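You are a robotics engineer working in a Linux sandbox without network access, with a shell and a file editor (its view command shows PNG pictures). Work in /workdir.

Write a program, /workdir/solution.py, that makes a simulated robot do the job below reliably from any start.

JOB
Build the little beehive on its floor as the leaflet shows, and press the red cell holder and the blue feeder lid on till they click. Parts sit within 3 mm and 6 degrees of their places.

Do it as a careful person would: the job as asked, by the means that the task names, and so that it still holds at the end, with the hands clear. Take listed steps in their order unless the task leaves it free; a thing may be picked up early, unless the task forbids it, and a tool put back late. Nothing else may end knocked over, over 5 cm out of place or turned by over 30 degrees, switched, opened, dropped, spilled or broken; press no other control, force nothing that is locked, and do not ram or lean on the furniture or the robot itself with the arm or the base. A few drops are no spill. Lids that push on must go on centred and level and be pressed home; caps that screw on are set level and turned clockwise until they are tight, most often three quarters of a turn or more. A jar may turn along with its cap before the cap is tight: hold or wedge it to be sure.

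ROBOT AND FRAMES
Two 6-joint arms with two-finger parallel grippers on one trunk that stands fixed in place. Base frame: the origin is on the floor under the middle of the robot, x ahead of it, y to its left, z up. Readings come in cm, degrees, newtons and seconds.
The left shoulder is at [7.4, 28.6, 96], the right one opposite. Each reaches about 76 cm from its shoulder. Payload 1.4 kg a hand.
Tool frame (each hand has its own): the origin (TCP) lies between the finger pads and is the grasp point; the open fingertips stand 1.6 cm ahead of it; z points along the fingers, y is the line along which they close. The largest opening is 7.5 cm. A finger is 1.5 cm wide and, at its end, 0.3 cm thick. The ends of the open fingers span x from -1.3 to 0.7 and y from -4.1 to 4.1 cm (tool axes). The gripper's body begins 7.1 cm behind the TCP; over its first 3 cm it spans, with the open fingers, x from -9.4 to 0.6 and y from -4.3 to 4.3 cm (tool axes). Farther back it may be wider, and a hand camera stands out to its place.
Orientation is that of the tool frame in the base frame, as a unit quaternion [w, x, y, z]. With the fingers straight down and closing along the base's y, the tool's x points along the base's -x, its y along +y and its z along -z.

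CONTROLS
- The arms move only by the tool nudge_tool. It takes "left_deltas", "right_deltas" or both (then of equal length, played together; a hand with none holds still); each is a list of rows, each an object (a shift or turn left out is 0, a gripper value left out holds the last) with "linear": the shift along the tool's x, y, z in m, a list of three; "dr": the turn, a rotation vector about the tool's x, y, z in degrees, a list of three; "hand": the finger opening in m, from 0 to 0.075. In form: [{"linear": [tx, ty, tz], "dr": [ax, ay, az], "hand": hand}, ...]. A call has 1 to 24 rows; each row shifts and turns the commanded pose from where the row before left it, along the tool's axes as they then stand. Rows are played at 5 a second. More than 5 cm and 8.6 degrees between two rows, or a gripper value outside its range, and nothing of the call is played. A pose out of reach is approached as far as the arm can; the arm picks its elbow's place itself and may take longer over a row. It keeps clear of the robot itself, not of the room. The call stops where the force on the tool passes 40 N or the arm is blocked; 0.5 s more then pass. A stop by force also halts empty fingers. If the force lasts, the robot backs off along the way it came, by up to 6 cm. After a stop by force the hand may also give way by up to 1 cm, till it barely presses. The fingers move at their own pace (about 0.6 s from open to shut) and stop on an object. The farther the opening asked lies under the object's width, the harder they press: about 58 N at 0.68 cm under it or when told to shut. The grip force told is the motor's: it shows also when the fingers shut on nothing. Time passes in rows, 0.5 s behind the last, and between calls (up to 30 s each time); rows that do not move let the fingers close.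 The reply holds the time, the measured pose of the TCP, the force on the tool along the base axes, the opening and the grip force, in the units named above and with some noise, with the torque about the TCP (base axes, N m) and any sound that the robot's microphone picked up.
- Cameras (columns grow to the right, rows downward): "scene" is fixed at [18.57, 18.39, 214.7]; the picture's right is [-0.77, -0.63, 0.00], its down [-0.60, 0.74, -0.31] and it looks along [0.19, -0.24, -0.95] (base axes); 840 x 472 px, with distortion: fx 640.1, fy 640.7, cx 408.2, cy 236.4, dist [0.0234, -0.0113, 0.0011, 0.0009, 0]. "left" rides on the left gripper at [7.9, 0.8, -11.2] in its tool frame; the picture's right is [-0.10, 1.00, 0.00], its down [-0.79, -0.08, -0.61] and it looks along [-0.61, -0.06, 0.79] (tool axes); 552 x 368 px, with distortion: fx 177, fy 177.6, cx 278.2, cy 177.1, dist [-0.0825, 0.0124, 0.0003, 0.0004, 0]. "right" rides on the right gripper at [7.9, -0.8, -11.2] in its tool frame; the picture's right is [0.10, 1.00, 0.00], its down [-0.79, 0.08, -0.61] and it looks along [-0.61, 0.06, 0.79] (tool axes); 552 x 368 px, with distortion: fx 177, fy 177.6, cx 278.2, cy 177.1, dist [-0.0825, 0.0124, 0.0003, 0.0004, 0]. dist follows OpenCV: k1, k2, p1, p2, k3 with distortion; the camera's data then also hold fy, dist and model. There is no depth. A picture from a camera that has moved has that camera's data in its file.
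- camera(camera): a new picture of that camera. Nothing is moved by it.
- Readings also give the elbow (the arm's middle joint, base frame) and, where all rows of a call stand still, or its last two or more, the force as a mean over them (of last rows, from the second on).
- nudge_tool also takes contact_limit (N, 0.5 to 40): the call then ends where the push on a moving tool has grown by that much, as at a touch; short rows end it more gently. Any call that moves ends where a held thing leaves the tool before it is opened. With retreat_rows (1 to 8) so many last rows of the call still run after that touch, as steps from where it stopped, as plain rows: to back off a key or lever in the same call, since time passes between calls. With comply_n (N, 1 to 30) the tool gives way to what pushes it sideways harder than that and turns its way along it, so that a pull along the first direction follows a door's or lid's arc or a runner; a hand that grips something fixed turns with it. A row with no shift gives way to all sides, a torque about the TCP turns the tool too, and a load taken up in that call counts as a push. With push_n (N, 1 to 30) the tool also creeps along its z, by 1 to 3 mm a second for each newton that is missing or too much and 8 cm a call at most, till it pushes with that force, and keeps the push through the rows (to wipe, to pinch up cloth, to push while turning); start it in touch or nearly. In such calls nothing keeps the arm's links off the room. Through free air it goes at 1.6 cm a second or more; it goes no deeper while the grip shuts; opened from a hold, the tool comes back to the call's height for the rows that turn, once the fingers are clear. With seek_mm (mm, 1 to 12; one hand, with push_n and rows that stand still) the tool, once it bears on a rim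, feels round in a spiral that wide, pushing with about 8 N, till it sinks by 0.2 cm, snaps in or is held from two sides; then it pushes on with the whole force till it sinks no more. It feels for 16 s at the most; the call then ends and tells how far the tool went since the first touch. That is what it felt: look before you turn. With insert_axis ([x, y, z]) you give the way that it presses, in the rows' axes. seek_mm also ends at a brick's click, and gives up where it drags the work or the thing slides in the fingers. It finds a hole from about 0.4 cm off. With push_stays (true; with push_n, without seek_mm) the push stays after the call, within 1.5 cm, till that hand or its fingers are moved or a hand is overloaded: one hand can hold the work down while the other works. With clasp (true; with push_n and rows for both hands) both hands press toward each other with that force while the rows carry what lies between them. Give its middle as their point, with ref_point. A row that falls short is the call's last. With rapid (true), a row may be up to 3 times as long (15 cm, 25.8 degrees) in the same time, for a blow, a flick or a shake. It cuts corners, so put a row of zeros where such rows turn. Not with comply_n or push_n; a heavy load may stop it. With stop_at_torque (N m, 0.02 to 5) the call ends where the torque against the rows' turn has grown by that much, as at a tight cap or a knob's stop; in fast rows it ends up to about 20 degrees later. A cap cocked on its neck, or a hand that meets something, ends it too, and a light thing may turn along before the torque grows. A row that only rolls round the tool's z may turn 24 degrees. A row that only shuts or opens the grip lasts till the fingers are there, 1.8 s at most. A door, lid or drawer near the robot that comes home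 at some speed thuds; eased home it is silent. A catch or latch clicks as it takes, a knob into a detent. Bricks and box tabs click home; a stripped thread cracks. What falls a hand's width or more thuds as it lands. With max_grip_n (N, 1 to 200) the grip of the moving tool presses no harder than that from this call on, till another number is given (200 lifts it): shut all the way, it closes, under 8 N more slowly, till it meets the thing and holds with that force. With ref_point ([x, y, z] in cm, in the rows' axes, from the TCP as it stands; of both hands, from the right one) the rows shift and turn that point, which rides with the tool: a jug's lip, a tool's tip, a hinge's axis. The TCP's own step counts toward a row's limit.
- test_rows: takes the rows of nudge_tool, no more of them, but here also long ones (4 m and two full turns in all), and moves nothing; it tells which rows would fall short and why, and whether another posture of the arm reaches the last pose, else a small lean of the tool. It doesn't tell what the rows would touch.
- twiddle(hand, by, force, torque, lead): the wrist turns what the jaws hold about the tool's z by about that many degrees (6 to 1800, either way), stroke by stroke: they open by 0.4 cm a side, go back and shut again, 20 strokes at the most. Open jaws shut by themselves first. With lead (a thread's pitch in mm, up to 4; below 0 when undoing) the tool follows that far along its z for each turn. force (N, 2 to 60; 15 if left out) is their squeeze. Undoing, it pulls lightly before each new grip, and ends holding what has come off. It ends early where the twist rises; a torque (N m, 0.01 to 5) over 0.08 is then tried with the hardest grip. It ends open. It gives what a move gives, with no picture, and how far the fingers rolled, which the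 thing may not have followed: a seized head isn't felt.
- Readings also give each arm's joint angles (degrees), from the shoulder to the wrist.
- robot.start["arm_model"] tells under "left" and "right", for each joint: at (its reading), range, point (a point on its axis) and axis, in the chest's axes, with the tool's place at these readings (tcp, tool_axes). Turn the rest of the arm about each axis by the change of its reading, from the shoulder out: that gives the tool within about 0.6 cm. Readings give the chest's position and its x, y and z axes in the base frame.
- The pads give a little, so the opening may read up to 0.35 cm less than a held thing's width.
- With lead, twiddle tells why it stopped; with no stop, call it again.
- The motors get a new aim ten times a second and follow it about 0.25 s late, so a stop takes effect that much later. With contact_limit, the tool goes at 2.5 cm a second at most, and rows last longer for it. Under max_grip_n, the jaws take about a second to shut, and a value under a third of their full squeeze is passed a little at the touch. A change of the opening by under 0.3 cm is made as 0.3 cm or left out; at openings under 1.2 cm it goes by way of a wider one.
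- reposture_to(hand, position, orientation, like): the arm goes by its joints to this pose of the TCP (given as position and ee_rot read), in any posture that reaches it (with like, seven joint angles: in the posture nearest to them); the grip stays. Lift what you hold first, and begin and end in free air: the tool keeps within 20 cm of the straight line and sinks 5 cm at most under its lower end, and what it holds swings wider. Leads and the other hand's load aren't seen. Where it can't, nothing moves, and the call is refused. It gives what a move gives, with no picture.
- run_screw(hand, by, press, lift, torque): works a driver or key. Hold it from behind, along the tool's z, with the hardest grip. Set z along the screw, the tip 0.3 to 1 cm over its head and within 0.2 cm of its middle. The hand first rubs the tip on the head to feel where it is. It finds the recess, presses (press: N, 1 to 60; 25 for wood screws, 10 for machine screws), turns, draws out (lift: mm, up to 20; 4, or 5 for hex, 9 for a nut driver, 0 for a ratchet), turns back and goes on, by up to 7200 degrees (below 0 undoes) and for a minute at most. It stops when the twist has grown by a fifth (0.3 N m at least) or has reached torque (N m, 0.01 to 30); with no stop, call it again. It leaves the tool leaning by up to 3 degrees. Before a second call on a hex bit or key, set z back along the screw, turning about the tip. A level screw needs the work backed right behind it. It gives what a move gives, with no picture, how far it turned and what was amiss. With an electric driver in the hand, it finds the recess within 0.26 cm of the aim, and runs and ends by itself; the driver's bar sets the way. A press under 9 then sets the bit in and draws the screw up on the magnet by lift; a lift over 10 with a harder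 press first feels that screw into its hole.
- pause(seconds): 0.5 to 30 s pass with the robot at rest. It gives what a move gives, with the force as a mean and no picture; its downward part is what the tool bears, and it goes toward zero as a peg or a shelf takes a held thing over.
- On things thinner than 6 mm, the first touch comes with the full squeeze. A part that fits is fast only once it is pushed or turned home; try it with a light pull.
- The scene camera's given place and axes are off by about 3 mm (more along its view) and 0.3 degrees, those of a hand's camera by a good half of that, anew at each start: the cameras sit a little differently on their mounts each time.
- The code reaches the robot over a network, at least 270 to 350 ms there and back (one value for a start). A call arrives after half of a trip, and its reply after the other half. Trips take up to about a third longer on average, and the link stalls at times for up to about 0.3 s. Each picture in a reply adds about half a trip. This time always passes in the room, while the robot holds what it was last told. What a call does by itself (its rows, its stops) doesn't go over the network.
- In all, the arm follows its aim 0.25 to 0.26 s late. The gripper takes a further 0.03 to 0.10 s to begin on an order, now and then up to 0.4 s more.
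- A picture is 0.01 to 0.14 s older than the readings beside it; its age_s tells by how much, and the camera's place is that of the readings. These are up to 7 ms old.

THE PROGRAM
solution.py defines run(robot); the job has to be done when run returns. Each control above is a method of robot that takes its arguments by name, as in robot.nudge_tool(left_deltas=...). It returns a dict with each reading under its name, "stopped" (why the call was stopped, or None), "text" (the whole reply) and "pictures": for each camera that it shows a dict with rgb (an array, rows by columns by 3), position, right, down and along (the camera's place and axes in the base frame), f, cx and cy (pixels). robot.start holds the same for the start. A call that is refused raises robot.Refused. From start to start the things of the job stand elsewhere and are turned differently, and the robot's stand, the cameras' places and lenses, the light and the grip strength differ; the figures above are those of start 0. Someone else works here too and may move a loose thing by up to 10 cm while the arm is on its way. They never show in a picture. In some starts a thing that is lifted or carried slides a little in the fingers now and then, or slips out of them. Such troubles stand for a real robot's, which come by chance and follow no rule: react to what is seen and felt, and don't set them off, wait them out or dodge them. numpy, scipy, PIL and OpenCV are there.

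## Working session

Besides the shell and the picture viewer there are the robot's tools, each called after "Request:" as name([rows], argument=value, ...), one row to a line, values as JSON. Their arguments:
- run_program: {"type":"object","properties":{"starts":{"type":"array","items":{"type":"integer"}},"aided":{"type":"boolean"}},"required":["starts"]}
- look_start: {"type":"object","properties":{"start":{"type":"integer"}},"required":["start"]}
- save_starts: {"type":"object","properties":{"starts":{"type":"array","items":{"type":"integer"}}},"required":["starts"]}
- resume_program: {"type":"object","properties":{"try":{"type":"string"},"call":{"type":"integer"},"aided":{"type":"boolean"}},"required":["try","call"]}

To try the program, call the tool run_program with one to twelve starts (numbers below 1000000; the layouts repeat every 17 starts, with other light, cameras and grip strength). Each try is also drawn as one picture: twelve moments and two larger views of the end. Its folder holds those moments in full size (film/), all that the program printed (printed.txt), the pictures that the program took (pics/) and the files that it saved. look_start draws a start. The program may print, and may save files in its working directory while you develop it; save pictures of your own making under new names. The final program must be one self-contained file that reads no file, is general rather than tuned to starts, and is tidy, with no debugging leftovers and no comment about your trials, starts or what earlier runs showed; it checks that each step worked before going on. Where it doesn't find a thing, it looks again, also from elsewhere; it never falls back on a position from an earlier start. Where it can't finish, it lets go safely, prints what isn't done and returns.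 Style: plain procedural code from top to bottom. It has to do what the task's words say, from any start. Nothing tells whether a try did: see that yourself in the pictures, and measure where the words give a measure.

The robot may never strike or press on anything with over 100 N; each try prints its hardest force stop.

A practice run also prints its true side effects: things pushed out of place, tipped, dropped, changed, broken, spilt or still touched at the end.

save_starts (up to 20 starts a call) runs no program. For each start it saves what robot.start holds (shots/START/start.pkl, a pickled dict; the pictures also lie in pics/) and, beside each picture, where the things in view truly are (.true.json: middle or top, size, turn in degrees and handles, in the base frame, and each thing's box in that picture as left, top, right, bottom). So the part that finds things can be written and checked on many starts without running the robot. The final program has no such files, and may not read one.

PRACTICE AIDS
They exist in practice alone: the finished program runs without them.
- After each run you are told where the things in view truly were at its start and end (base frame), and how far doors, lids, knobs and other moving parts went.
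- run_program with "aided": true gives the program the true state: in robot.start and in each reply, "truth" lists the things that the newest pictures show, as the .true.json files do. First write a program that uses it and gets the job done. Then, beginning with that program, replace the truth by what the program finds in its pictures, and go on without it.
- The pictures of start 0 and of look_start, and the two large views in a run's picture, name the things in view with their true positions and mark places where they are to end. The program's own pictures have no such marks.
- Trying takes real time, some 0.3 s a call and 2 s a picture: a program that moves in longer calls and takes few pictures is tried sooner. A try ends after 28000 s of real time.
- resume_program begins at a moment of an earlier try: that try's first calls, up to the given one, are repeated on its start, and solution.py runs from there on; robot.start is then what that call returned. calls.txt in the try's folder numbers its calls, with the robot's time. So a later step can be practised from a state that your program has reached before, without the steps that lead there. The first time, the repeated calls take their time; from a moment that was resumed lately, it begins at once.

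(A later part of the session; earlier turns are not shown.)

View /workdir/v/c.png

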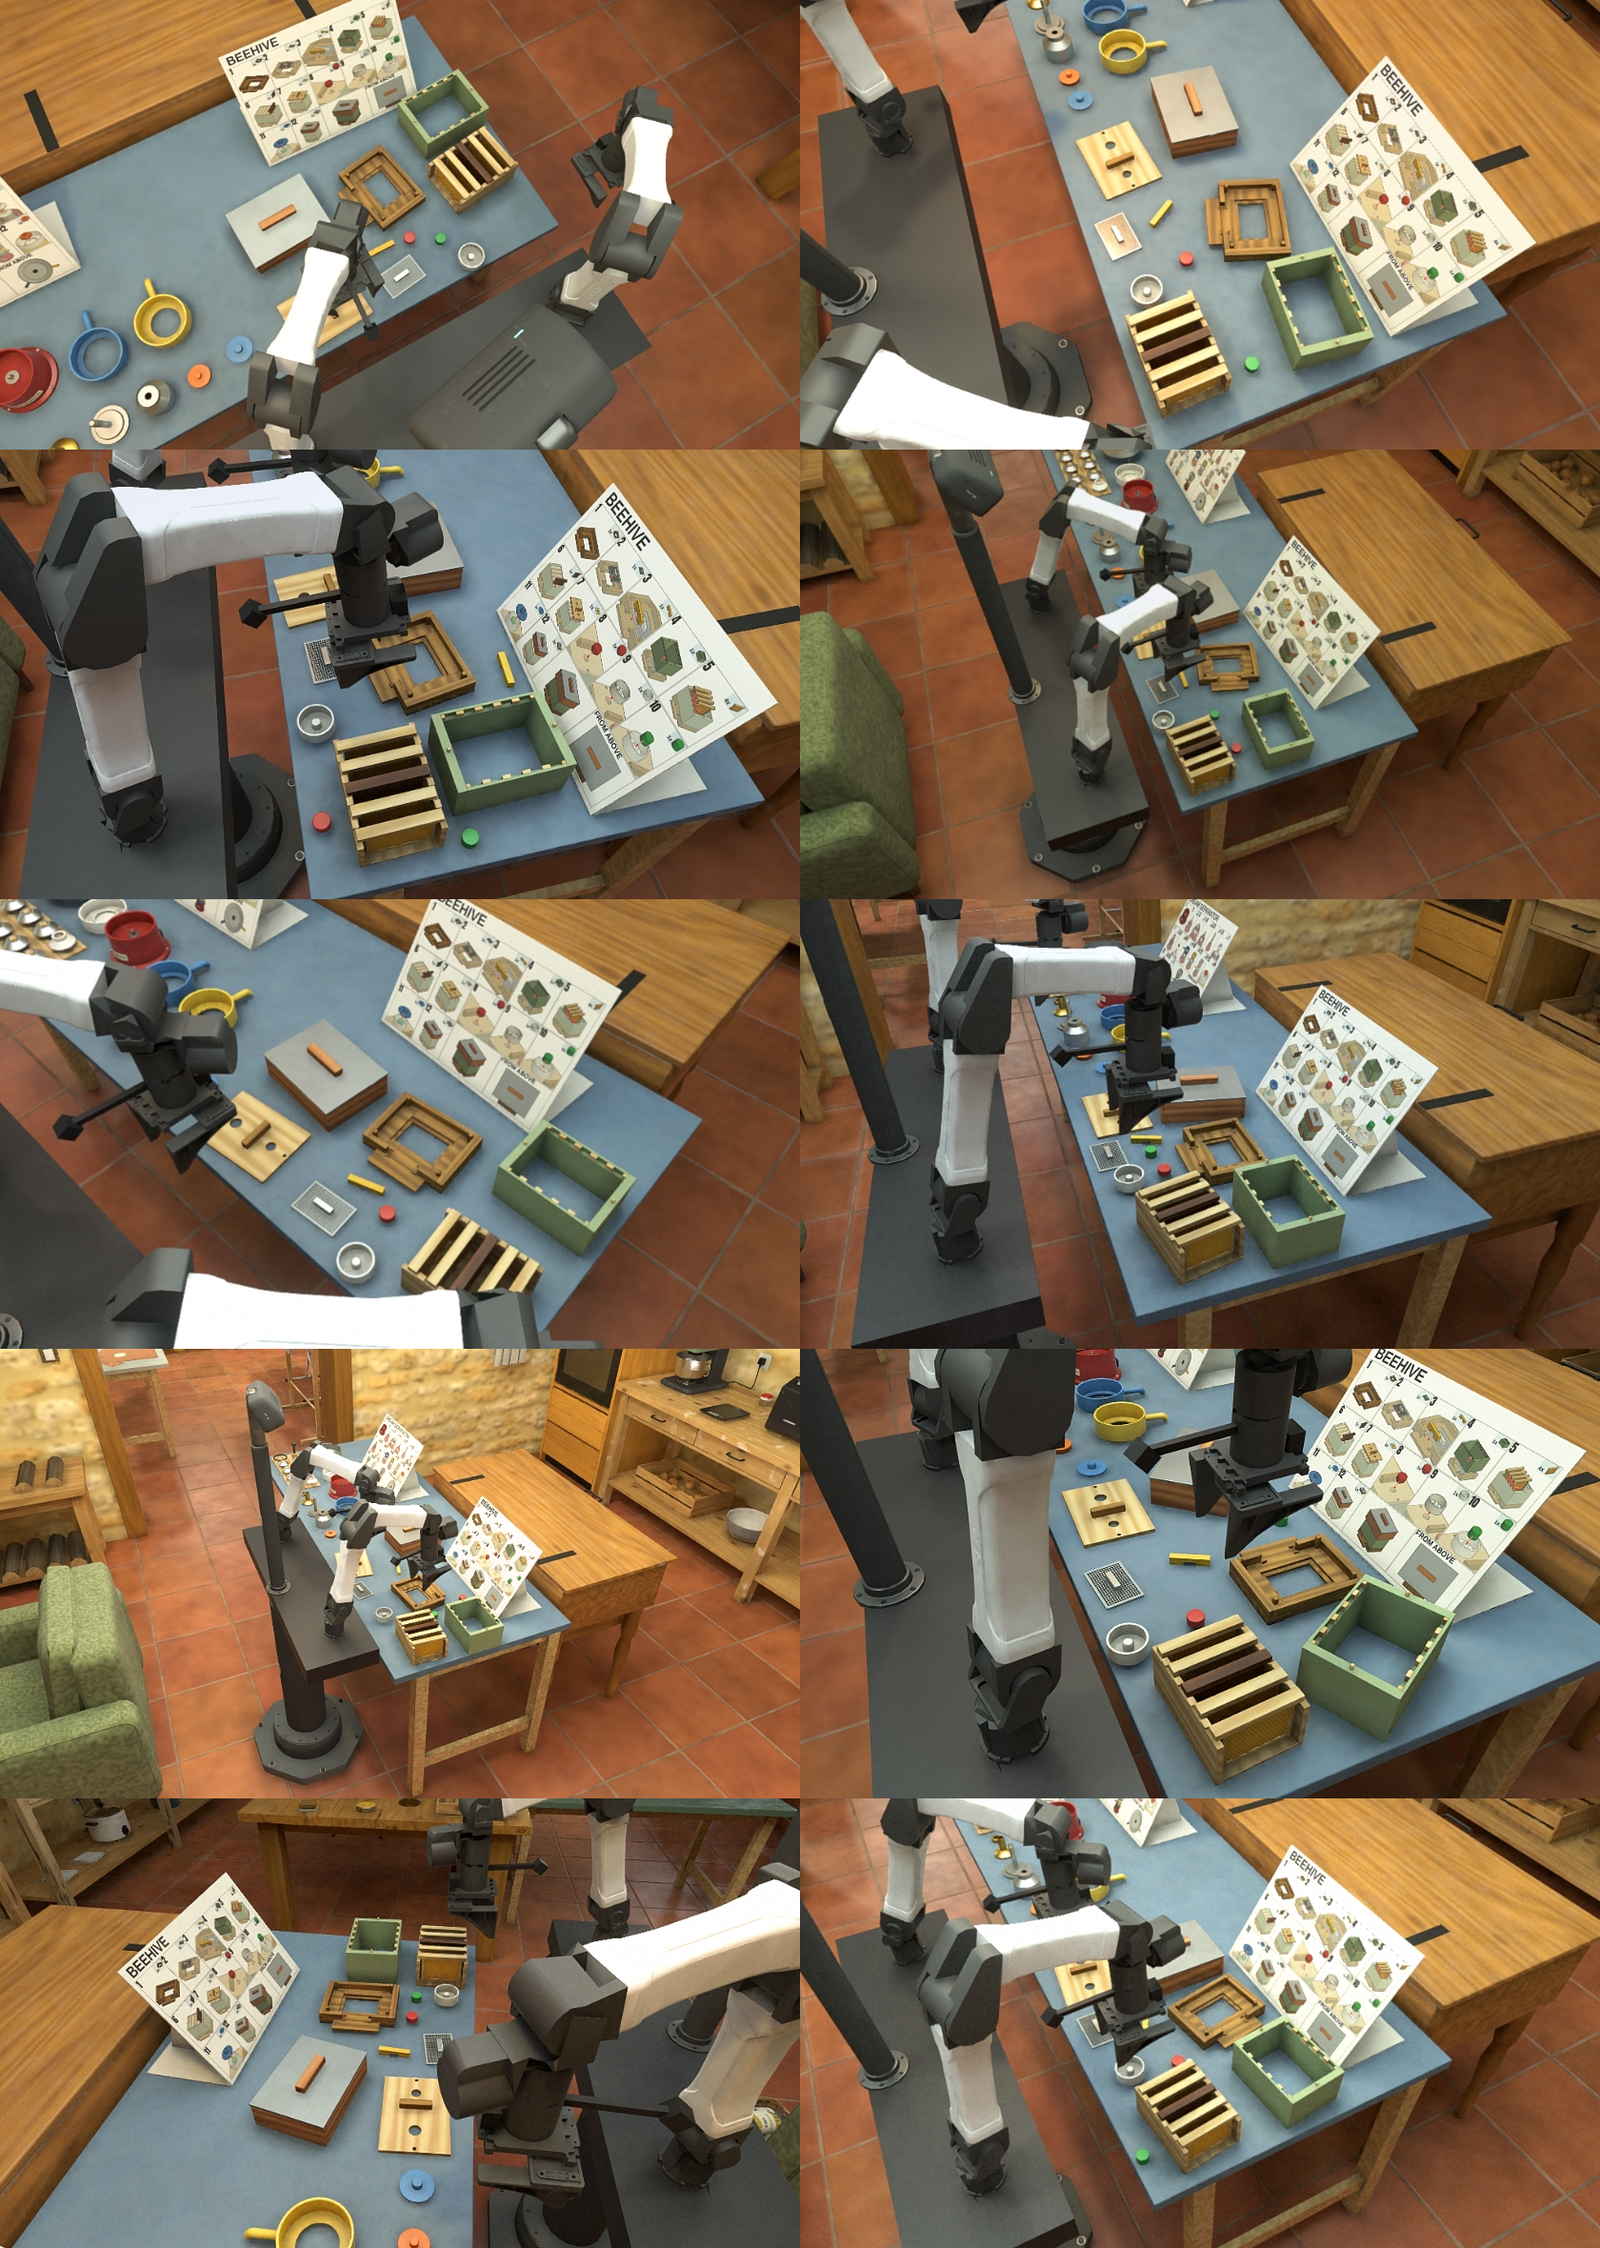

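View /workdir/runs/002_start0/pics/000_scene.png

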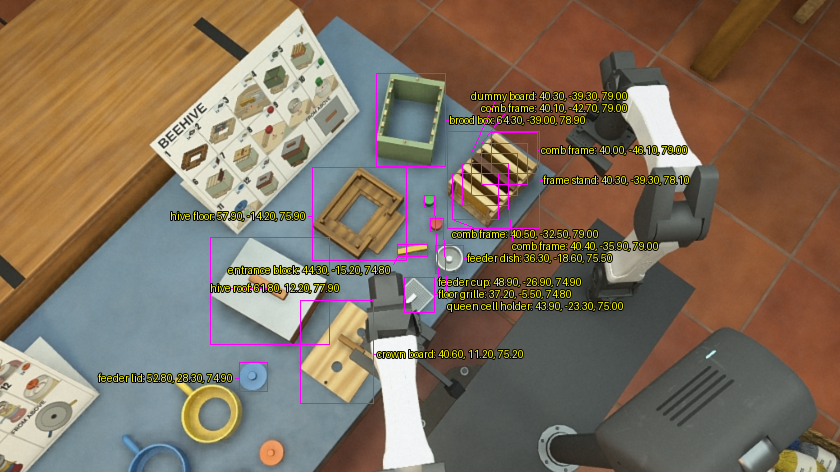

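```bash
mkdir -p /workdir/dev && cd /workdir && cat > dev/kin0.py <<'E'
import pickle,numpy as np
from scipy.spatial.transform import Rotation as Ro
np.set_printoptions(precision=3,suppress=True,linewidth=150)
for s in (0,3,8):
  st=pickle.load(open(f'shots/{s}/start.pkl','rb'))
  for h in ('left','right'):
    m=st['arm_model'][h]
    P=np.array(m['point']);A=np.array(m['axis']);at=np.array(m['at'])
    # go to zero configuration
    R=np.eye(3);t=np.zeros(3);out=[]
    for i in range(7):
        out.append((R@P[i]+t,R@A[i]))
        if i==2: continue
        r=Ro.from_rotvec(A[i]/np.linalg.norm(A[i])*np.radians(-at[i]+(90 if i==5 else 0))).as_matrix()
        t=R@(P[i]-r@P[i])+t;R=R@r
    print(s,h)
    for o in out: print('  ',o[0],o[1])
    print('  tcp',R@np.array(m['tcp'])+t, (R@np.array(m['tool_axes']).T).T.ravel())
E
python3 dev/kin0.py; python3 - <<'E'
import json
for s in (3,5):
    for t in json.load(open(f'/workdir/shots/{s}/pics/000_scene.true.json'))['things']: print(s,t['name'],t['centre'],t['yaw'])
E
```

```text
0 left
   [ 6.   30.   -4.09] [ 0.  0. -1.]
   [ 8.002 30.     0.   ] [0. 1. 0.]
   [ 8.002 30.     0.   ] [0. 0. 0.]
   [ 7.994 29.998 26.4  ] [0. 1. 0.]
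   [ 1.99  29.997 50.897] [0. 1. 0.]
   [-1.969 30.003 58.303] [-1.  0. -0.]
   [ 1.982 30.005 61.828] [ 0.  0. -1.]
  tcp [ 6.384 30.002 74.928] [ 1. -0.  0.  0.  1.  0. -0. -0.  1.]
0 right
   [  6.   -30.    -4.09] [0. 0. 1.]
   [  8.002 -30.002   0.   ] [0. 1. 0.]
   [  8.002 -30.002   0.   ] [0. 0. 0.]
   [  8.007 -29.998  26.402] [0. 1. 0.]
   [  2.009 -29.995  50.896] [0. 1. 0.]
   [ -1.935 -29.999  58.296] [ 1. -0. -0.]
   [  2.006 -29.997  61.827] [0. 0. 1.]
  tcp [  6.407 -29.997  74.923] [ 1.  0. -0. -0.  1. -0.  0.  0.  1.]
3 left
   [ 6.   30.   -4.09] [ 0.  0. -1.]
   [ 8.003 29.997  0.   ] [0. 1. 0.]
   [ 8.003 29.997  0.   ] [0. 0. 0.]
   [ 7.996 29.994 26.4  ] [ 0.  1. -0.]
   [ 1.994 29.994 50.904] [0. 1. 0.]
   [-1.95  30.003 58.308] [-1.  0. -0.]
   [ 1.996 29.997 61.834] [ 0.  0. -1.]
  tcp [ 6.389 29.997 74.931] [ 1. -0.  0.  0.  1. -0. -0. -0.  1.]
3 right
   [  6.   -30.    -4.09] [0. 0. 1.]
   [  7.999 -30.001   0.   ] [0. 1. 0.]
   [  7.999 -30.001   0.   ] [0. 0. 0.]
   [  8.001 -29.994  26.396] [0. 1. 0.]
   [  2.    -30.003  50.896] [0. 1. 0.]
   [ -1.95  -29.996  58.288] [ 1. -0.  0.]
   [  1.997 -30.002  61.826] [0. 0. 1.]
  tcp [  6.406 -29.997  74.92 ] [ 1. -0.  0.  0.  1. -0.  0.  0.  1.]
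8 left
   [ 6.   30.   -4.09] [ 0.  0. -1.]
   [ 8.001 29.998  0.   ] [-0.  1.  0.]
   [ 8.001 29.998  0.   ] [0. 0. 0.]
   [ 7.997 30.002 26.395] [-0.  1.  0.]
   [ 1.992 29.995 50.899] [-0.  1.  0.]
   [-1.955 29.996 58.3  ] [-1. -0. -0.]
   [ 1.988 30.001 61.83 ] [ 0.  0. -1.]
  tcp [ 6.394 29.999 74.924] [ 1.  0.  0. -0.  1.  0. -0. -0.  1.]
8 right
   [  6.   -30.    -4.09] [0. 0. 1.]
   [  7.996 -29.997   0.   ] [-0.  1.  0.]
   [  7.996 -29.997   0.   ] [0. 0. 0.]
   [  7.996 -30.003  26.402] [-0.  1.  0.]
   [  1.995 -29.994  50.905] [-0.  1.  0.]
   [ -1.954 -29.996  58.301] [1. 0. 0.]
   [  1.995 -29.999  61.836] [ 0. -0.  1.]
  tcp [  6.393 -30.001  74.931] [ 1. -0. -0.  0.  1.  0.  0. -0.  1.]
3 hive floor [49.0, -6.6, 75.9] -100.0
3 floor grille [27.0, 2.4, 74.8] 169.0
3 entrance block [37.0, 2.1, 74.8] -94.0
3 brood box [50.5, -31.7, 78.9] 74.0
3 comb frame [31.7, -20.5, 79.0] -85.0
3 comb frame [32.0, -23.9, 79.0] -85.0
3 comb frame [32.6, -30.7, 79.0] -85.0
3 comb frame [32.9, -34.0, 79.0] -85.0
3 dummy board [32.3, -27.3, 79.0] -85.0
3 crown board [31.6, 17.7, 75.2] -92.0
3 feeder dish [24.4, -8.9, 75.5] -137.0
3 feeder cup [51.7, 10.5, 74.9] -137.0
3 hive roof [50.4, 25.4, 77.9] -1.0
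3 queen cell holder [32.1, -9.6, 75.0] 164.0
3 feeder lid [32.4, 35.4, 74.9] 58.0
3 frame stand [32.3, -27.3, 78.1] -85.0
5 hive floor [46.6, -5.5, 75.9] -85.0
5 floor grille [27.0, -0.1, 74.8] -93.0
5 entrance block [34.0, -0.9, 74.8] -89.0
5 brood box [50.2, -27.8, 78.9] 9.0
5 comb frame [30.5, -22.7, 79.0] -83.0
5 comb frame [30.9, -26.1, 79.0] -83.0
5 comb frame [31.8, -32.8, 79.0] -83.0
5 comb frame [32.2, -36.2, 79.0] -83.0
5 dummy board [31.3, -29.5, 79.0] -83.0
5 crown board [30.5, 19.5, 75.2] -85.0
5 feeder dish [27.1, -12.6, 75.5] 97.0
5 feeder cup [60.8, -4.8, 74.9] -37.0
5 hive roof [53.2, 18.3, 77.9] -81.0
5 queen cell holder [34.3, -13.6, 75.0] -72.0
5 feeder lid [37.3, 36.5, 74.9] 89.0
5 frame stand [31.3, -29.5, 78.1] -83.0
```

```bash
cd /workdir && cat > dev/explib.py <<'E'
import numpy as np, pickle, time
from scipy.spatial.transform import Rotation as Ro
np.set_printoptions(precision=2,suppress=True,linewidth=150)
def rot(ax,deg):
    v=np.zeros(3);v['xyz'.index(ax)]=np.radians(deg);return Ro.from_rotvec(v).as_matrix()
def pose(R=np.eye(3),p=(0,0,0)):
    T=np.eye(4);T[:3,:3]=R;T[:3,3]=p;return T
def inv(T): return pose(T[:3,:3].T,-T[:3,:3].T@T[:3,3])
def read(r,h):
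    w,x,y,z=r[h+'_ee_rot'];return pose(Ro.from_quat([x,y,z,w]).as_matrix(),r[h+'_position'])
def quat(R):
    x,y,z,w=Ro.from_matrix(R).as_quat();return [w,x,y,z]
DOWN=np.diag([-1.,1,-1])
def tool(p,yaw=0,pitch=0,roll=0):
    return pose(rot('z',yaw)@rot('y',-pitch)@DOWN@rot('z',roll),p)
def ik(h,T):
    s=1 if h=='right' else -1
    W=T[:3,3]-4.4*T[:3,0]-16.63*T[:3,2]-np.array([6,-30*s,96])
    a1=np.degrees(np.arctan2(W[1],W[0]));M=rot('z',-a1)@T[:3,:3]
    ph=np.degrees(np.arctan2(M[0,2],M[2,2]))%360;a6=np.degrees(np.arcsin(-M[1,2]));a7=np.degrees(np.arctan2(M[1,0],M[1,1]))
    r=np.hypot(W[0],W[1])-2-7.4*np.sin(np.radians(ph));z=W[2]-7.4*np.cos(np.radians(ph))
    d=np.hypot(r,z);L1,L2=26.4,25.22
    if d>L1+L2: return None
    b=np.degrees(np.arccos((d*d-L1*L1-L2*L2)/(2*L1*L2)))
    q2=np.degrees(np.arctan2(r,z)-np.arctan2(L2*np.sin(np.radians(b)),L1+L2*np.cos(np.radians(b))));q4=b+13.76
    q=np.array([s*a1,q2,0,q4,ph-q2-q4,90+s*a6,s*a7])
    if abs(q[4])>88 or abs(q[6])>118 or q[3]>175 or q[1]>118 or abs(q[5]-90)>88: return None
    return q
def rows_to(A,B,step=3.,turn=7.,hand=None):
    rv=Ro.from_matrix(A[:3,:3].T@B[:3,:3]).as_rotvec();d=B[:3,3]-A[:3,3]
    n=max(1,int(np.ceil(max(np.linalg.norm(d)/step,np.degrees(np.linalg.norm(rv))/turn))))
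    out=[];R=A[:3,:3]
    for i in range(n):
        row={'linear':list(R.T@d/n/100),'dr':list(np.degrees(rv)/n)}
        if hand is not None: row['hand']=hand/100
        out.append(row);R=R@Ro.from_rotvec(rv/n).as_matrix()
    return out
def diff(A,B):
    return B[:3,3]-A[:3,3], np.degrees(Ro.from_matrix(B[:3,:3]@A[:3,:3].T).as_rotvec())
E
cat > dev/e1.py <<'E'
def run(robot):
    log=[]
    r=robot.start;h='right'
    print(ik(h,read(r,h)),r['right_joint angles'],ik('left',read(r,'left')),r['left_joint angles'])
    A=read(r,h)
    for i in range(2):
        r=robot.nudge_tool(right_deltas=[{},{}]);print(r['t'],list(r['pictures']),diff(A,read(r,h)))
    print(r['text']);print(r.keys())
    C=A
    for B in [tool([45,-20,100],10,10),tool([45,-20,100],10,10),tool([45,-20,100.2],10,10),tool([45,-20,100.4],10,10),tool([45,-20,100.6],10,10),tool([45,-20,100.8],10,10),tool([45,-20,100.6],10,10),tool([45,-20,100.4],10,10),tool([45,-20,100.2],10,10),tool([45,-19.8,100.2],10,10),tool([45,-19.6,100.2],10,10),tool([45,-19.4,100.2],10,10),tool([45,-19.6,100.2],10,10),tool([45,-19.8,100.2],10,10),tool([45.2,-19.8,100.2],10,10),tool([45.4,-19.8,100.2],10,10),tool([45.6,-19.8,100.2],10,10),tool([55,-15,100],20,35)]:
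        r=robot.nudge_tool(right_deltas=rows_to(C,B));C=B
        print(r['t'],B[:3,3],read(r,h)[:3,3],diff(B,read(r,h)),r['right_contact_force'],r['stopped'])
    print(r['text'])
    r=robot.camera(camera='right');print(r['text'],r.keys(),r.get('truth'))
    r=robot.test_rows(right_deltas=[{'linear':[0,0,0.3]}]);print(r['text'])
    B=tool([45,-20,100],10,10)
    r=robot.reposture_to(hand=h,position=list(B[:3,3]),orientation=quat(B[:3,:3]));print(r['text'],diff(B,read(r,h)))
    r=robot.pause(seconds=1);print(r['text'],diff(B,read(r,h)))
E
cat dev/explib.py dev/e1.py > solution.py
```

```text
(no output)
```

Request:
run_program(starts=[3], aided=true)

```text
start 3: the program ran to its end; ended at 27 s after 24 calls; force stops 0; side effects: none; picture: runs/003_start3/film.png
truly, at the start (base frame, cm): hive floor middle [49.0, -6.6, 75.9], turned -100.0 degrees; floor grille middle [27.0, 2.4, 74.8], turned 169.0 degrees; entrance block middle [37.0, 2.1, 74.8], turned -94.0 degrees; brood box middle [50.5, -31.7, 78.9], turned 74.0 degrees; comb frame middle [31.7, -20.5, 79.0], turned -85.0 degrees; comb frame middle [32.0, -23.9, 79.0], turned -85.0 degrees; comb frame middle [32.6, -30.7, 79.0], turned -85.0 degrees; comb frame middle [32.9, -34.0, 79.0], turned -85.0 degrees; dummy board middle [32.3, -27.3, 79.0], turned -85.0 degrees; crown board middle [31.6, 17.7, 75.2], turned -92.0 degrees; feeder dish middle [24.4, -8.9, 75.5], turned -137.0 degrees; feeder cup middle [51.7, 10.5, 74.9], turned -137.0 degrees; hive roof middle [50.4, 25.4, 77.9], turned -1.0 degrees; queen cell holder middle [32.1, -9.6, 75.0], turned 164.0 degrees; feeder lid middle [32.4, 35.4, 74.9], turned 58.0 degrees; frame stand middle [32.3, -27.3, 78.1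], turned -85.0 degrees
truly, at the end (base frame, cm): hive floor middle [49.0, -6.6, 75.9], turned -100.0 degrees; floor grille middle [27.0, 2.4, 74.8], turned 169.0 degrees; entrance block middle [37.0, 2.1, 74.8], turned -94.0 degrees; brood box middle [50.5, -31.7, 78.9], turned 74.0 degrees; comb frame middle [31.7, -20.5, 79.0], turned -85.0 degrees; comb frame middle [32.0, -23.9, 79.0], turned -85.0 degrees; comb frame middle [32.6, -30.7, 79.0], turned -85.0 degrees; comb frame middle [32.9, -34.0, 79.0], turned -85.0 degrees; dummy board middle [32.3, -27.3, 79.0], turned -85.0 degrees; crown board middle [31.6, 17.7, 75.2], turned -92.0 degrees; feeder dish middle [24.4, -8.9, 75.5], turned -137.0 degrees; feeder cup middle [51.7, 10.5, 74.9], turned -137.0 degrees; hive roof middle [50.4, 25.4, 77.9], turned -1.0 degrees; queen cell holder middle [32.1, -9.6, 75.0], turned 164.0 degrees; feeder lid middle [32.4, 35.4, 74.9], turned 58.0 degrees; frame stand middle [32.3, -27.3, 78.1], turned -85.0 degrees
 77.0]}, {'name': 'feeder cup', 'centre': [51.7, 10.5, 74.9], 'size': [2.5, 2.5, 1.9], 'yaw': -137.0, 'tilt': 0, 'foot_top_z': [74.0, 75.9]}, {'name': 'hive roof', 'centre': [50.4, 25.4, 77.9], 'size': [20.0, 15.2, 7.8], 'yaw': -1.0, 'tilt': 0, 'foot_top_z': [74.0, 81.8]}, {'name': 'queen cell holder', 'centre': [32.1, -9.6, 75.0], 'size': [2.8, 2.8, 2.0], 'yaw': 164.0, 'tilt': 0, 'foot_top_z': [74.0, 76.0]}, {'name': 'feeder lid', 'centre': [32.4, 35.4, 74.9], 'size': [6.0, 6.0, 1.8], 'yaw': 58.0, 'tilt': 0, 'foot_top_z': [74.0, 75.8]}, {'name': 'beehive leaflet', 'centre': [75.3, -8.0, 87.3], 'size': [42.0, 19.3, 26.5], 'yaw': -94.0, 'tilt': 0, 'foot_top_z': [74.0, 100.5]}]
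right hand would fall short: row 1 (row 1: the arm is stretched; short by 9.8 cm and 0.0 degrees; no clear posture reaches the last pose from here; it does with the tool turned by [10.0, -28.0, 0.0] degrees about the base axes)
t: 24.9
left_position: [26.06, 7.58, 98.26]
left_ee_rot: [0.001, 0.005, 1.0, -0.006]
left_contact_force: [-0.1, -0.1, -0.5]
left_wrist_torque: [0.06, 0.03, 0.01]
left_opening: 7.51
left_grasp_force: 0.0
left_joint angles: [42.3, 12.6, 0.0, 90.0, 76.9, 89.5, 41.7]
left_elbow: [11.69, 24.79, 121.8]
right_position: [46.01, -19.57, 99.1]
right_ee_rot: [0.098, -0.101, 0.99, 0.014]
right_contact_force: [-0.5, -0.7, -1.3]
right_wrist_torque: [0.04, -0.05, 0.04]
right_opening: 7.51
right_grasp_force: 0.0
right_joint angles: [14.4, 32.7, 0.0, 58.9, 77.0, 90.1, 2.7]
right_elbow: [21.68, -26.0, 118.17]
chest position: [0.01, 0.01, 95.99]
chest axes: [[1.0, 0.0, 0.0], [0.0, 1.0, 0.0], [0.0, 0.0, 1.0]] (array([ 1.01,  0.43, -0.9 ]), array([ 0.7 , -1.24,  1.69]))
t: 26.7
left_position: [26.05, 7.58, 98.26]
left_ee_rot: [0.001, 0.005, 1.0, -0.006]
left_contact_force: [0.4, 0.6, 0.2]
left_mean force: [-0.1, 0.04, 0.13]
left_wrist_torque: [0.01, 0.02, 0.01]
left_opening: 7.51
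left_grasp_force: 0.0
left_joint angles: [42.3, 12.6, 0.0, 90.0, 76.9, 89.5, 41.7]
left_elbow: [11.69, 24.79, 121.8]
right_position: [45.06, -19.82, 99.12]
right_ee_rot: [0.079, -0.096, 0.992, 0.01]
right_contact_force: [0.3, 0.8, -1.6]
right_mean force: [0.07, 0.27, -1.08]
right_wrist_torque: [0.04, -0.06, 0.04]
right_opening: 7.51
right_grasp_force: 0.0
right_joint angles: [14.4, 32.7, 0.0, 58.9, 79.3, 90.3, 3.2]
right_elbow: [21.68, -26.0, 118.17]
chest position: [0.01, 0.01, 95.99]
chest axes: [[1.0, 0.0, 0.0], [0.0, 1.0, 0.0], [0.0, 0.0, 1.0]] (array([ 0.06,  0.18, -0.88]), array([0.1 , 0.9 , 1.08]))
```

```bash
cd /workdir; ls runs/003_start3 runs/003_start3/pics | head -40; cut -c1-260 runs/003_start3/printed.txt | head -75; cat runs/003_start3/calls.txt | cut -c1-200 | head -8
```

```text
runs/003_start3:
calls.txt
film
film.png
pics
printed.txt
solution.py

runs/003_start3/pics:
000_left.json
000_left.png
000_right.json
000_right.png
000_scene.json
000_scene.png
025_right.json
025_right.png
[25.79  7.13  0.   88.29 84.74 89.54 25.22] [25.8, 7.2, 0.0, 88.3, 84.7, 89.5, 25.2] [42.33 12.6   0.   89.95 76.91 89.57 41.76] [42.3, 12.6, 0.0, 90.0, 77.0, 89.5, 41.7]
1.1 [] (array([0.01, 0.01, 0.  ]), array([0., 0., 0.]))
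2.3 [] (array([0.01, 0.01, 0.  ]), array([0., 0., 0.]))
t: 2.3
left_position: [26.06, 7.59, 98.26]
left_ee_rot: [0.001, 0.005, 1.0, -0.006]
left_contact_force: [0.5, 0.3, -0.3]
left_mean force: [-0.38, 0.11, -0.03]
left_wrist_torque: [-0.03, 0.03, -0.01]
left_opening: 7.51
left_grasp_force: 0.1
left_joint angles: [42.3, 12.6, 0.0, 90.0, 76.9, 89.5, 41.7]
left_elbow: [11.69, 24.79, 121.8]
right_position: [28.71, -16.79, 101.85]
right_ee_rot: [-0.003, -0.005, 1.0, 0.003]
right_contact_force: [-0.5, 0.7, 0.0]
right_mean force: [0.17, -0.35, -0.1]
right_wrist_torque: [-0.02, -0.03, 0.02]
right_opening: 7.51
right_grasp_force: 0.1
right_joint angles: [25.8, 7.2, 0.0, 88.3, 84.7, 89.5, 25.2]
right_elbow: [10.79, -27.68, 122.2]
right joints allow a turn about the tool's z of: [90.0, -150.0]
chest position: [0.01, 0.01, 95.99]
chest axes: [[1.0, 0.0, 0.0], [0.0, 1.0, 0.0], [0.0, 0.0, 1.0]]
dict_keys(['stopped', 'text', 't', 'left_position', 'left_ee_rot', 'left_contact_force', 'left_mean force', 'left_wrist_torque', 'left_opening', 'left_grasp_force', 'left_joint angles', 'left_elbow', 'right_position', 'right_ee_rot', 'right_contact_force', 'ri
4.4 [ 45. -20. 100.] [ 44.4  -19.83 100.07] (array([-0.6 ,  0.17,  0.07]), array([ 0.46,  0.49, -1.21])) [-4.5, -1.1, -2.5] None
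5.4 [ 45. -20. 100.] [ 44.48 -19.86 100.14] (array([-0.52,  0.14,  0.14]), array([ 0.43,  0.25, -0.63])) [-4.3, -0.9, -1.8] None
6.5 [ 45.  -20.  100.2] [ 44.76 -19.8  100.53] (array([-0.24,  0.2 ,  0.33]), array([ 0.72, -0.53, -0.61])) [-4.3, -0.8, -2.2] None
7.6 [ 45.  -20.  100.4] [ 44.82 -19.78 100.7 ] (array([-0.18,  0.22,  0.3 ]), array([ 0.73, -0.76, -0.5 ])) [-4.5, -1.7, -2.5] None
8.6 [ 45.  -20.  100.6] [ 44.92 -19.74 100.99] (array([-0.08,  0.26,  0.39]), array([ 0.74, -0.88, -0.5 ])) [-5.2, -1.6, -3.0] None
9.6 [ 45.  -20.  100.8] [ 44.88 -19.76 101.17] (array([-0.12,  0.24,  0.37]), array([ 0.73, -0.76, -0.5 ])) [-5.0, -1.2, -3.0] None
10.7 [ 45.  -20.  100.6] [ 44.85 -19.78 101.17] (array([-0.15,  0.22,  0.57]), array([ 0.72, -0.65, -0.5 ])) [-2.2, 0.5, 0.0] None
11.7 [ 45.  -20.  100.4] [ 44.87 -19.78 101.16] (array([-0.13,  0.22,  0.76]), array([ 0.73, -0.76, -0.5 ])) [0.3, 0.8, 1.1] None
12.9 [ 45.  -20.  100.2] [ 44.99 -19.77 100.97] (array([-0.01,  0.23,  0.77]), array([ 0.74, -0.88, -0.5 ])) [1.1, 0.1, 2.0] None
13.9 [ 45.  -19.8 100.2] [ 44.95 -19.71 100.9 ] (array([-0.05,  0.09,  0.7 ]), array([ 0.72, -0.76, -0.38])) [0.6, 0.4, 1.6] None
14.9 [ 45.  -19.6 100.2] [ 44.93 -19.6  100.88] (array([-0.07,  0.  ,  0.68]), array([ 0.7 , -0.76, -0.16])) [-1.3, 0.4, 0.4] None
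16.0 [ 45.  -19.4 100.2] [ 44.93 -19.57 100.87] (array([-0.07, -0.17,  0.67]), array([ 0.7 , -0.76, -0.16])) [-2.6, -0.2, -1.3] None
17.0 [ 45.  -19.6 100.2] [ 44.95 -19.62 100.87] (array([-0.05, -0.02,  0.67]), array([ 0.71, -0.76, -0.27])) [-2.3, 0.0, -0.2] None
18.1 [ 45.  -19.8 100.2] [ 44.94 -19.66 100.85] (array([-0.06,  0.14,  0.65]), array([ 0.71, -0.76, -0.27])) [-1.2, 0.6, 0.5] None
19.1 [ 45.2 -19.8 100.2] [ 44.95 -19.71 100.85] (array([-0.25,  0.09,  0.65]), array([ 0.71, -0.65, -0.38])) [-2.8, -0.2, -2.0] None
20.2 [ 45.4 -19.8 100.2] [ 45.05 -19.72 100.43] (array([-0.35,  0.08,  0.23]), array([ 0.55, -0.08, -0.4 ])) [-5.2, -0.6, -2.6] None
21.2 [ 45.6 -19.8 100.2] [ 45.39 -19.64 100.63] (array([-0.21,  0.16,  0.43]), array([ 0.72, -0.76, -0.38])) [-4.7, -1.4, -1.8] None
22.9 [ 55. -15. 100.] [ 54.29 -15.41  99.59] (array([-0.71, -0.41, -0.41]), array([-0.42,  2.21, -1.54])) [3.4, 0.8, 1.2] None
t: 22.9
left_position: [26.06, 7.59, 98.26]
left_ee_rot: [0.001, 0.005, 1.0, -0.006]
left_contact_force: [0.1, 0.1, 0.2]
left_wrist_torque: [-0.04, -0.01, -0.02]
left_opening: 7.51
left_grasp_force: 0.0
left_joint angles: [42.3, 12.6, 0.0, 90.0, 76.9, 89.5, 41.7]
left_elbow: [11.69, 24.79, 121.8]
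right_position: [54.29, -15.41, 99.59]
right_ee_rot: [0.278, -0.153, 0.947, 0.048]
right_contact_force: [3.4, 0.8, 1.2]
right_wrist_torque: [-0.03, 0.05, -0.05]
right_opening: 7.51
right_grasp_force: 0.0
right_joint angles: [16.5, 32.6, 0.0, 62.2, 52.4, 88.7, -1.5]
right_elbow: [21.59, -25.41, 118.19]
right joints allow a turn about the tool's z of: [120.0, -110.0]
chest position: [0.01, 0.01, 95.99]
chest axes: [[1.0, 0.0, 0.0], [0.0, 1.0, 0.0], [0.0, 0.0, 1.0]]
taken dict_keys(['stopped', 'text', 'taken', 'truth', 'pictures']) [{'name': 'hive floor', 'centre': [49.0, -6.6, 75.9], 'size': [17.8, 16.0, 3.9], 'yaw': -100.0, 'tilt': 0, 'foot_top_z': [74.0, 77.9]}, {'name': 'floor grille', 'centre': [27.0, 2.4, 74.8], 'si
right hand would fall short: row 1 (row 1: the arm is stretched; short by 9.8 cm and 0.0 degrees; no clear posture reaches the last pose from here; it does with the tool turned by [10.0, -28.0, 0.0] degrees about the base axes)
t: 24.9
left_position: [26.06, 7.58, 98.26]
left_ee_rot: [0.001, 0.005, 1.0, -0.006]
left_contact_force: [-0.1, -0.1, -0.5]
left_wrist_torque: [0.06, 0.03, 0.01]
left_opening: 7.51
left_grasp_force: 0.0
left_joint angles: [42.3, 12.6, 0.0, 90.0, 76.9, 89.5, 41.7]
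left_elbow: [11.69, 24.79, 121.8]
1 1.1 s nudge_tool
2 2.3 s nudge_tool
3 4.4 s nudge_tool
4 5.4 s nudge_tool
5 6.5 s nudge_tool
6 7.6 s nudge_tool
7 8.6 s nudge_tool
8 9.6 s nudge_tool
```

```bash
cd /workdir && cat > dev/e2.py <<'E'
def run(robot):
    C={h:read(robot.start,h) for h in ('left','right')};log=[]
    def go(h,B):
        if ik(h,B) is None: print('no ik',h,B[:3,3]);return False
        rows=rows_to(C[h],B)
        while rows:
            r=robot.nudge_tool(**{h+'_deltas':rows[:24]});rows=rows[24:]
            if r['stopped']: print(r['stopped'])
        C[h]=B;r=robot.pause(seconds=0.5);return r
    def shot(h,B,name):
        r=go(h,B)
        if not r: return
        p=robot.camera(camera=h)
        log.append((name,h,r,p));print(len(log)-1,name,diff(B,read(r,h)))
    go('left',tool([30,30,100]))
    go('right',tool([45,-20,100],10,10))
    n=rot('z',-4)@np.array([np.cos(np.radians(36)),0,-np.sin(np.radians(36))]);u=rot('z',-4)@np.array([np.sin(np.radians(36)),0,np.cos(np.radians(36))]);v=rot('z',-4)@np.array([0,1.,0])
    c=np.array([75.3,-8,87.3])
    go('right',tool([62,-18,102],-4,60))
    for a,b in [(-13,15),(-13,7),(-13,-1),(-3,-1),(-3,7),(-3,15)]:
        shot('right',tool(c+a*v+b*u-4.5*n,8,66),'leaf')
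    go('right',tool([60,-18,102],-4,60));go('right',tool([40,-30,100],-4,10))
    go('left',tool([45,20,102],-10,20));go('left',tool([62,10,102],-14,60))
    for a,b in [(16,15),(16,7),(16,-1),(7,-1),(7,7),(7,15)]:
        shot('left',tool(c+a*v+b*u-4.5*n,-18,66),'leaf')
    go('left',tool([60,10,102],-14,60));go('left',tool([45,20,100],-10,10))
    for p,yaw,pit in [([54,25,88],0,20),([48,25,88],0,5),([38,17,82],-20,0),([38,21,81],0,0),([34,16,80],-60,0),([38,35,80],0,0),([36,35,79],0,20),([36,20,86],0,0),([34,0,80],-30,0),([34,0,79],-30,20),([43,-1,80],-30,10),([43,5,86],-30,10),([55,7,86],-30,30),([56,7,79],-30,30),([52,5,90],-30,20),([35,30,100],0,0)]:
        shot('left',tool(p,yaw,pit),'L')
    for p,yaw,pit in [([45,-20,92],20,10),([52,-5,86],25,15),([56,-3,82],25,25),([50,-3,81],25,15),([48,-10,81],25,5),([53,-12,81],25,15),([50,-2,84],80,0),([47,-12,84],-40,0),([50,-20,92],10,10),([54,-32,90],0,15),([56,-28,87],0,20),([51,-32,87],0,10),([50,-26,87],70,0),([38,-27,88],0,0),([38,-22,86],0,0),([32,-20,86],80,0),([33,-14,87],-70,0),([36,-8,86],30,0),([37,-6,79],30,0),([29,-5,80],40,0),([28,-6,79],40,20),([33,-10,95],20,0)]:
        shot('right',tool(p,yaw,pit),'R')
    log.append(('scene','scene',None,robot.camera(camera='scene')))
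    pickle.dump(log,open('log.pkl','wb'))
E
cat dev/explib.py dev/e2.py > solution.py
```

```text
(no output)
```

Request:
run_program(starts=[3], aided=true)

```text
start 3: the program ran to its end; ended at 194 s after 145 calls; force stops 0; side effects: none; picture: runs/004_start3/film.png
truly, at the start (base frame, cm): hive floor middle [49.0, -6.6, 75.9], turned -100.0 degrees; floor grille middle [27.0, 2.4, 74.8], turned 169.0 degrees; entrance block middle [37.0, 2.1, 74.8], turned -94.0 degrees; brood box middle [50.5, -31.7, 78.9], turned 74.0 degrees; comb frame middle [31.7, -20.5, 79.0], turned -85.0 degrees; comb frame middle [32.0, -23.9, 79.0], turned -85.0 degrees; comb frame middle [32.6, -30.7, 79.0], turned -85.0 degrees; comb frame middle [32.9, -34.0, 79.0], turned -85.0 degrees; dummy board middle [32.3, -27.3, 79.0], turned -85.0 degrees; crown board middle [31.6, 17.7, 75.2], turned -92.0 degrees; feeder dish middle [24.4, -8.9, 75.5], turned -137.0 degrees; feeder cup middle [51.7, 10.5, 74.9], turned -137.0 degrees; hive roof middle [50.4, 25.4, 77.9], turned -1.0 degrees; queen cell holder middle [32.1, -9.6, 75.0], turned 164.0 degrees; feeder lid middle [32.4, 35.4, 74.9], turned 58.0 degrees; frame stand middle [32.3, -27.3, 78.1], turned -85.0 degrees
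truly, at the end (base frame, cm): hive floor middle [49.0, -6.6, 75.9], turned -100.0 degrees; floor grille middle [27.0, 2.4, 74.8], turned 169.0 degrees; entrance block middle [37.0, 2.1, 74.8], turned -94.0 degrees; brood box middle [50.5, -31.7, 78.9], turned 74.0 degrees; comb frame middle [31.7, -20.5, 79.0], turned -85.0 degrees; comb frame middle [32.0, -23.9, 79.0], turned -85.0 degrees; comb frame middle [32.6, -30.7, 79.0], turned -85.0 degrees; comb frame middle [32.9, -34.0, 79.0], turned -85.0 degrees; dummy board middle [32.3, -27.3, 79.0], turned -85.0 degrees; crown board middle [31.6, 17.7, 75.2], turned -92.0 degrees; feeder dish middle [24.4, -8.9, 75.5], turned -137.0 degrees; feeder cup middle [51.7, 10.5, 74.9], turned -137.0 degrees; hive roof middle [50.4, 25.4, 77.9], turned -1.0 degrees; queen cell holder middle [32.1, -9.6, 75.0], turned 164.0 degrees; feeder lid middle [32.4, 35.4, 74.9], turned 58.0 degrees; frame stand middle [32.3, -27.3, 78.1], turned -85.0 degrees
2]))
no ik left [76.26 -1.05 95.61]
no ik left [ 80.95  -1.38 102.08]
5 L (array([ 0.16, -0.43,  1.07]), array([-0.09, -0.85, -0.83]))
6 L (array([-0.04,  0.  ,  0.48]), array([ 0.49, -0.73, -0.78]))
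7 L (array([-0.2 ,  0.11, -0.63]), array([0.9 , 1.12, 0.66]))
8 L (array([-0.35,  0.15, -0.51]), array([ 0.69,  1.38, -0.57]))
9 L (array([-0.25,  0.22, -0.53]), array([1.  , 1.27, 0.92]))
10 L (array([-0.11, -0.02,  0.39]), array([ 0.46, -0.46, -0.46]))
11 L (array([-0.29,  0.  , -0.39]), array([0.41, 1.36, 0.31]))
12 L (array([-0.05,  0.28,  0.35]), array([ 0.  , -0.92, -0.34]))
13 L (array([-0.07, -0.01,  0.69]), array([-0.45, -0.35,  0.45]))
14 L (array([-0.21,  0.36, -0.69]), array([ 1.26,  1.42, -0.23]))
15 L (array([ 0.25, -0.17,  0.75]), array([-0.54, -1.26,  0.32]))
16 L (array([ 0.3 , -0.19, -0.4 ]), array([ 0.22, -0.62,  0.38]))
17 L (array([-0.67,  0.35,  0.63]), array([0.66, 0.23, 0.53]))
18 L (array([ 0.2 , -0.27,  1.09]), array([ 0.16, -0.88,  0.35]))
19 L (array([ 0.15,  0.43, -0.71]), array([ 0.13,  0.28, -0.36]))
20 L (array([ 0.4 , -0.23, -0.21]), array([ 0.  , -0.11,  0.34]))
21 R (array([-0.52, -0.25,  0.28]), array([-0.5 ,  0.49, -0.86]))
22 R (array([0.46, 0.1 , 0.69]), array([ 0.69, -0.87,  0.47]))
23 R (array([0.47, 0.24, 1.11]), array([ 0.72, -0.78,  0.32]))
24 R (array([ 0.15,  0.2 , -1.3 ]), array([-0.06,  0.37,  0.53]))
25 R (array([ 0.06,  0.11, -1.52]), array([-0.57,  0.42, -0.98]))
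26 R (array([-0.48, -0.24, -1.26]), array([-1.05,  1.84, -0.73]))
no ik right [50. -2. 84.]
27 R (array([ 0.01,  0.07, -1.12]), array([-0.68,  0.49,  0.99]))
28 R (array([-0.3 ,  0.2 , -1.53]), array([-0.64,  1.66, -0.37]))
29 R (array([-0.32,  0.18,  0.45]), array([-0.14,  0.3 , -0.71]))
30 R (array([0.36, 0.22, 1.37]), array([ 0.44, -1.09,  0.78]))
31 R (array([ 0.2 ,  0.1 , -0.75]), array([-0.29,  0.36, -0.6 ]))
32 R (array([0.03, 0.24, 0.61]), array([ 0.91, -0.9 , -0.68]))
33 R (array([ 0.25,  0.33, -0.54]), array([0.46, 0.92, 1.15]))
34 R (array([0.37, 0.09, 0.81]), array([ 0.8 , -1.15,  0.69]))
35 R (array([ 0.02,  0.1 , -0.36]), array([ 0.08,  0.97, -1.03]))
36 R (array([ 0.41,  0.15, -0.19]), array([0.39, 0.56, 0.36]))
37 R (array([-0.03,  0.14,  0.49]), array([ 0.78, -0.26, -0.93]))
38 R (array([-0.22, -0.38,  0.74]), array([ 0.21,  0.53, -0.09]))
39 R (array([-0.18,  0.02, -0.3 ]), array([-0.54,  1.15,  0.24]))
40 R (array([-0.04, -0.07, -0.31]), array([-0.41,  1.08,  0.5 ]))
41 R (array([-0.15, -0.08,  0.04]), array([ 0.21, -0.54,  0.85]))
```

```bash
cd /workdir; ls runs; ls runs/004*/
```

```text
002_start0
003_start3
004_start3
calls.txt
film
film.png
log.pkl
pics
printed.txt
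solution.py
```

```bash
cd /workdir; head -14 runs/004*/printed.txt; cat > dev/sheet.py <<'E'
import sys,pickle,numpy as np,cv2
log=pickle.load(open(sys.argv[1],'rb'));sc=float(sys.argv[2]);nc=int(sys.argv[3]);ids=list(map(int,sys.argv[4:]))
ims=[]
for i in ids:
    n,h,r,p=log[i];im=np.ascontiguousarray(p['pictures'][h]['rgb'][::-1,::-1,::-1])
    im=cv2.resize(im,None,fx=sc,fy=sc,interpolation=cv2.INTER_CUBIC);cv2.putText(im,str(i),(5,20),0,.7,(0,255,255),2);ims.append(im)
while len(ims)%nc: ims.append(ims[0]*0)
cv2.imwrite('/workdir/v/s.png',np.vstack([np.hstack(ims[i:i+nc]) for i in range(0,len(ims),nc)]))
E
python3 dev/sheet.py runs/004*/log.pkl 1.5 2 0 1 2 3 4 5
```

```text
no ik right [ 79.56 -21.33 102.08]
0 leaf (array([-0.15,  0.27,  0.61]), array([ 0.37,  0.08, -0.78]))
1 leaf (array([ 0.15, -0.28, -1.6 ]), array([-0.64,  1.76, -0.26]))
2 leaf (array([-0.26,  0.04,  1.3 ]), array([ 0.15, -1.18,  0.52]))
no ik right [ 75.56 -11.03  95.61]
no ik right [ 80.25 -11.35 102.08]
no ik left [ 81.58   7.6  102.08]
no ik left [76.89  7.93 95.61]
3 leaf (array([-0.57, -0.23,  0.19]), array([0.22, 0.93, 0.35]))
4 leaf (array([-0.22, -0.37,  1.38]), array([-0.3 , -1.46, -0.72]))
no ik left [76.26 -1.05 95.61]
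no ik left [ 80.95  -1.38 102.08]
5 L (array([ 0.16, -0.43,  1.07]), array([-0.09, -0.85, -0.83]))
6 L (array([-0.04,  0.  ,  0.48]), array([ 0.49, -0.73, -0.78]))
```

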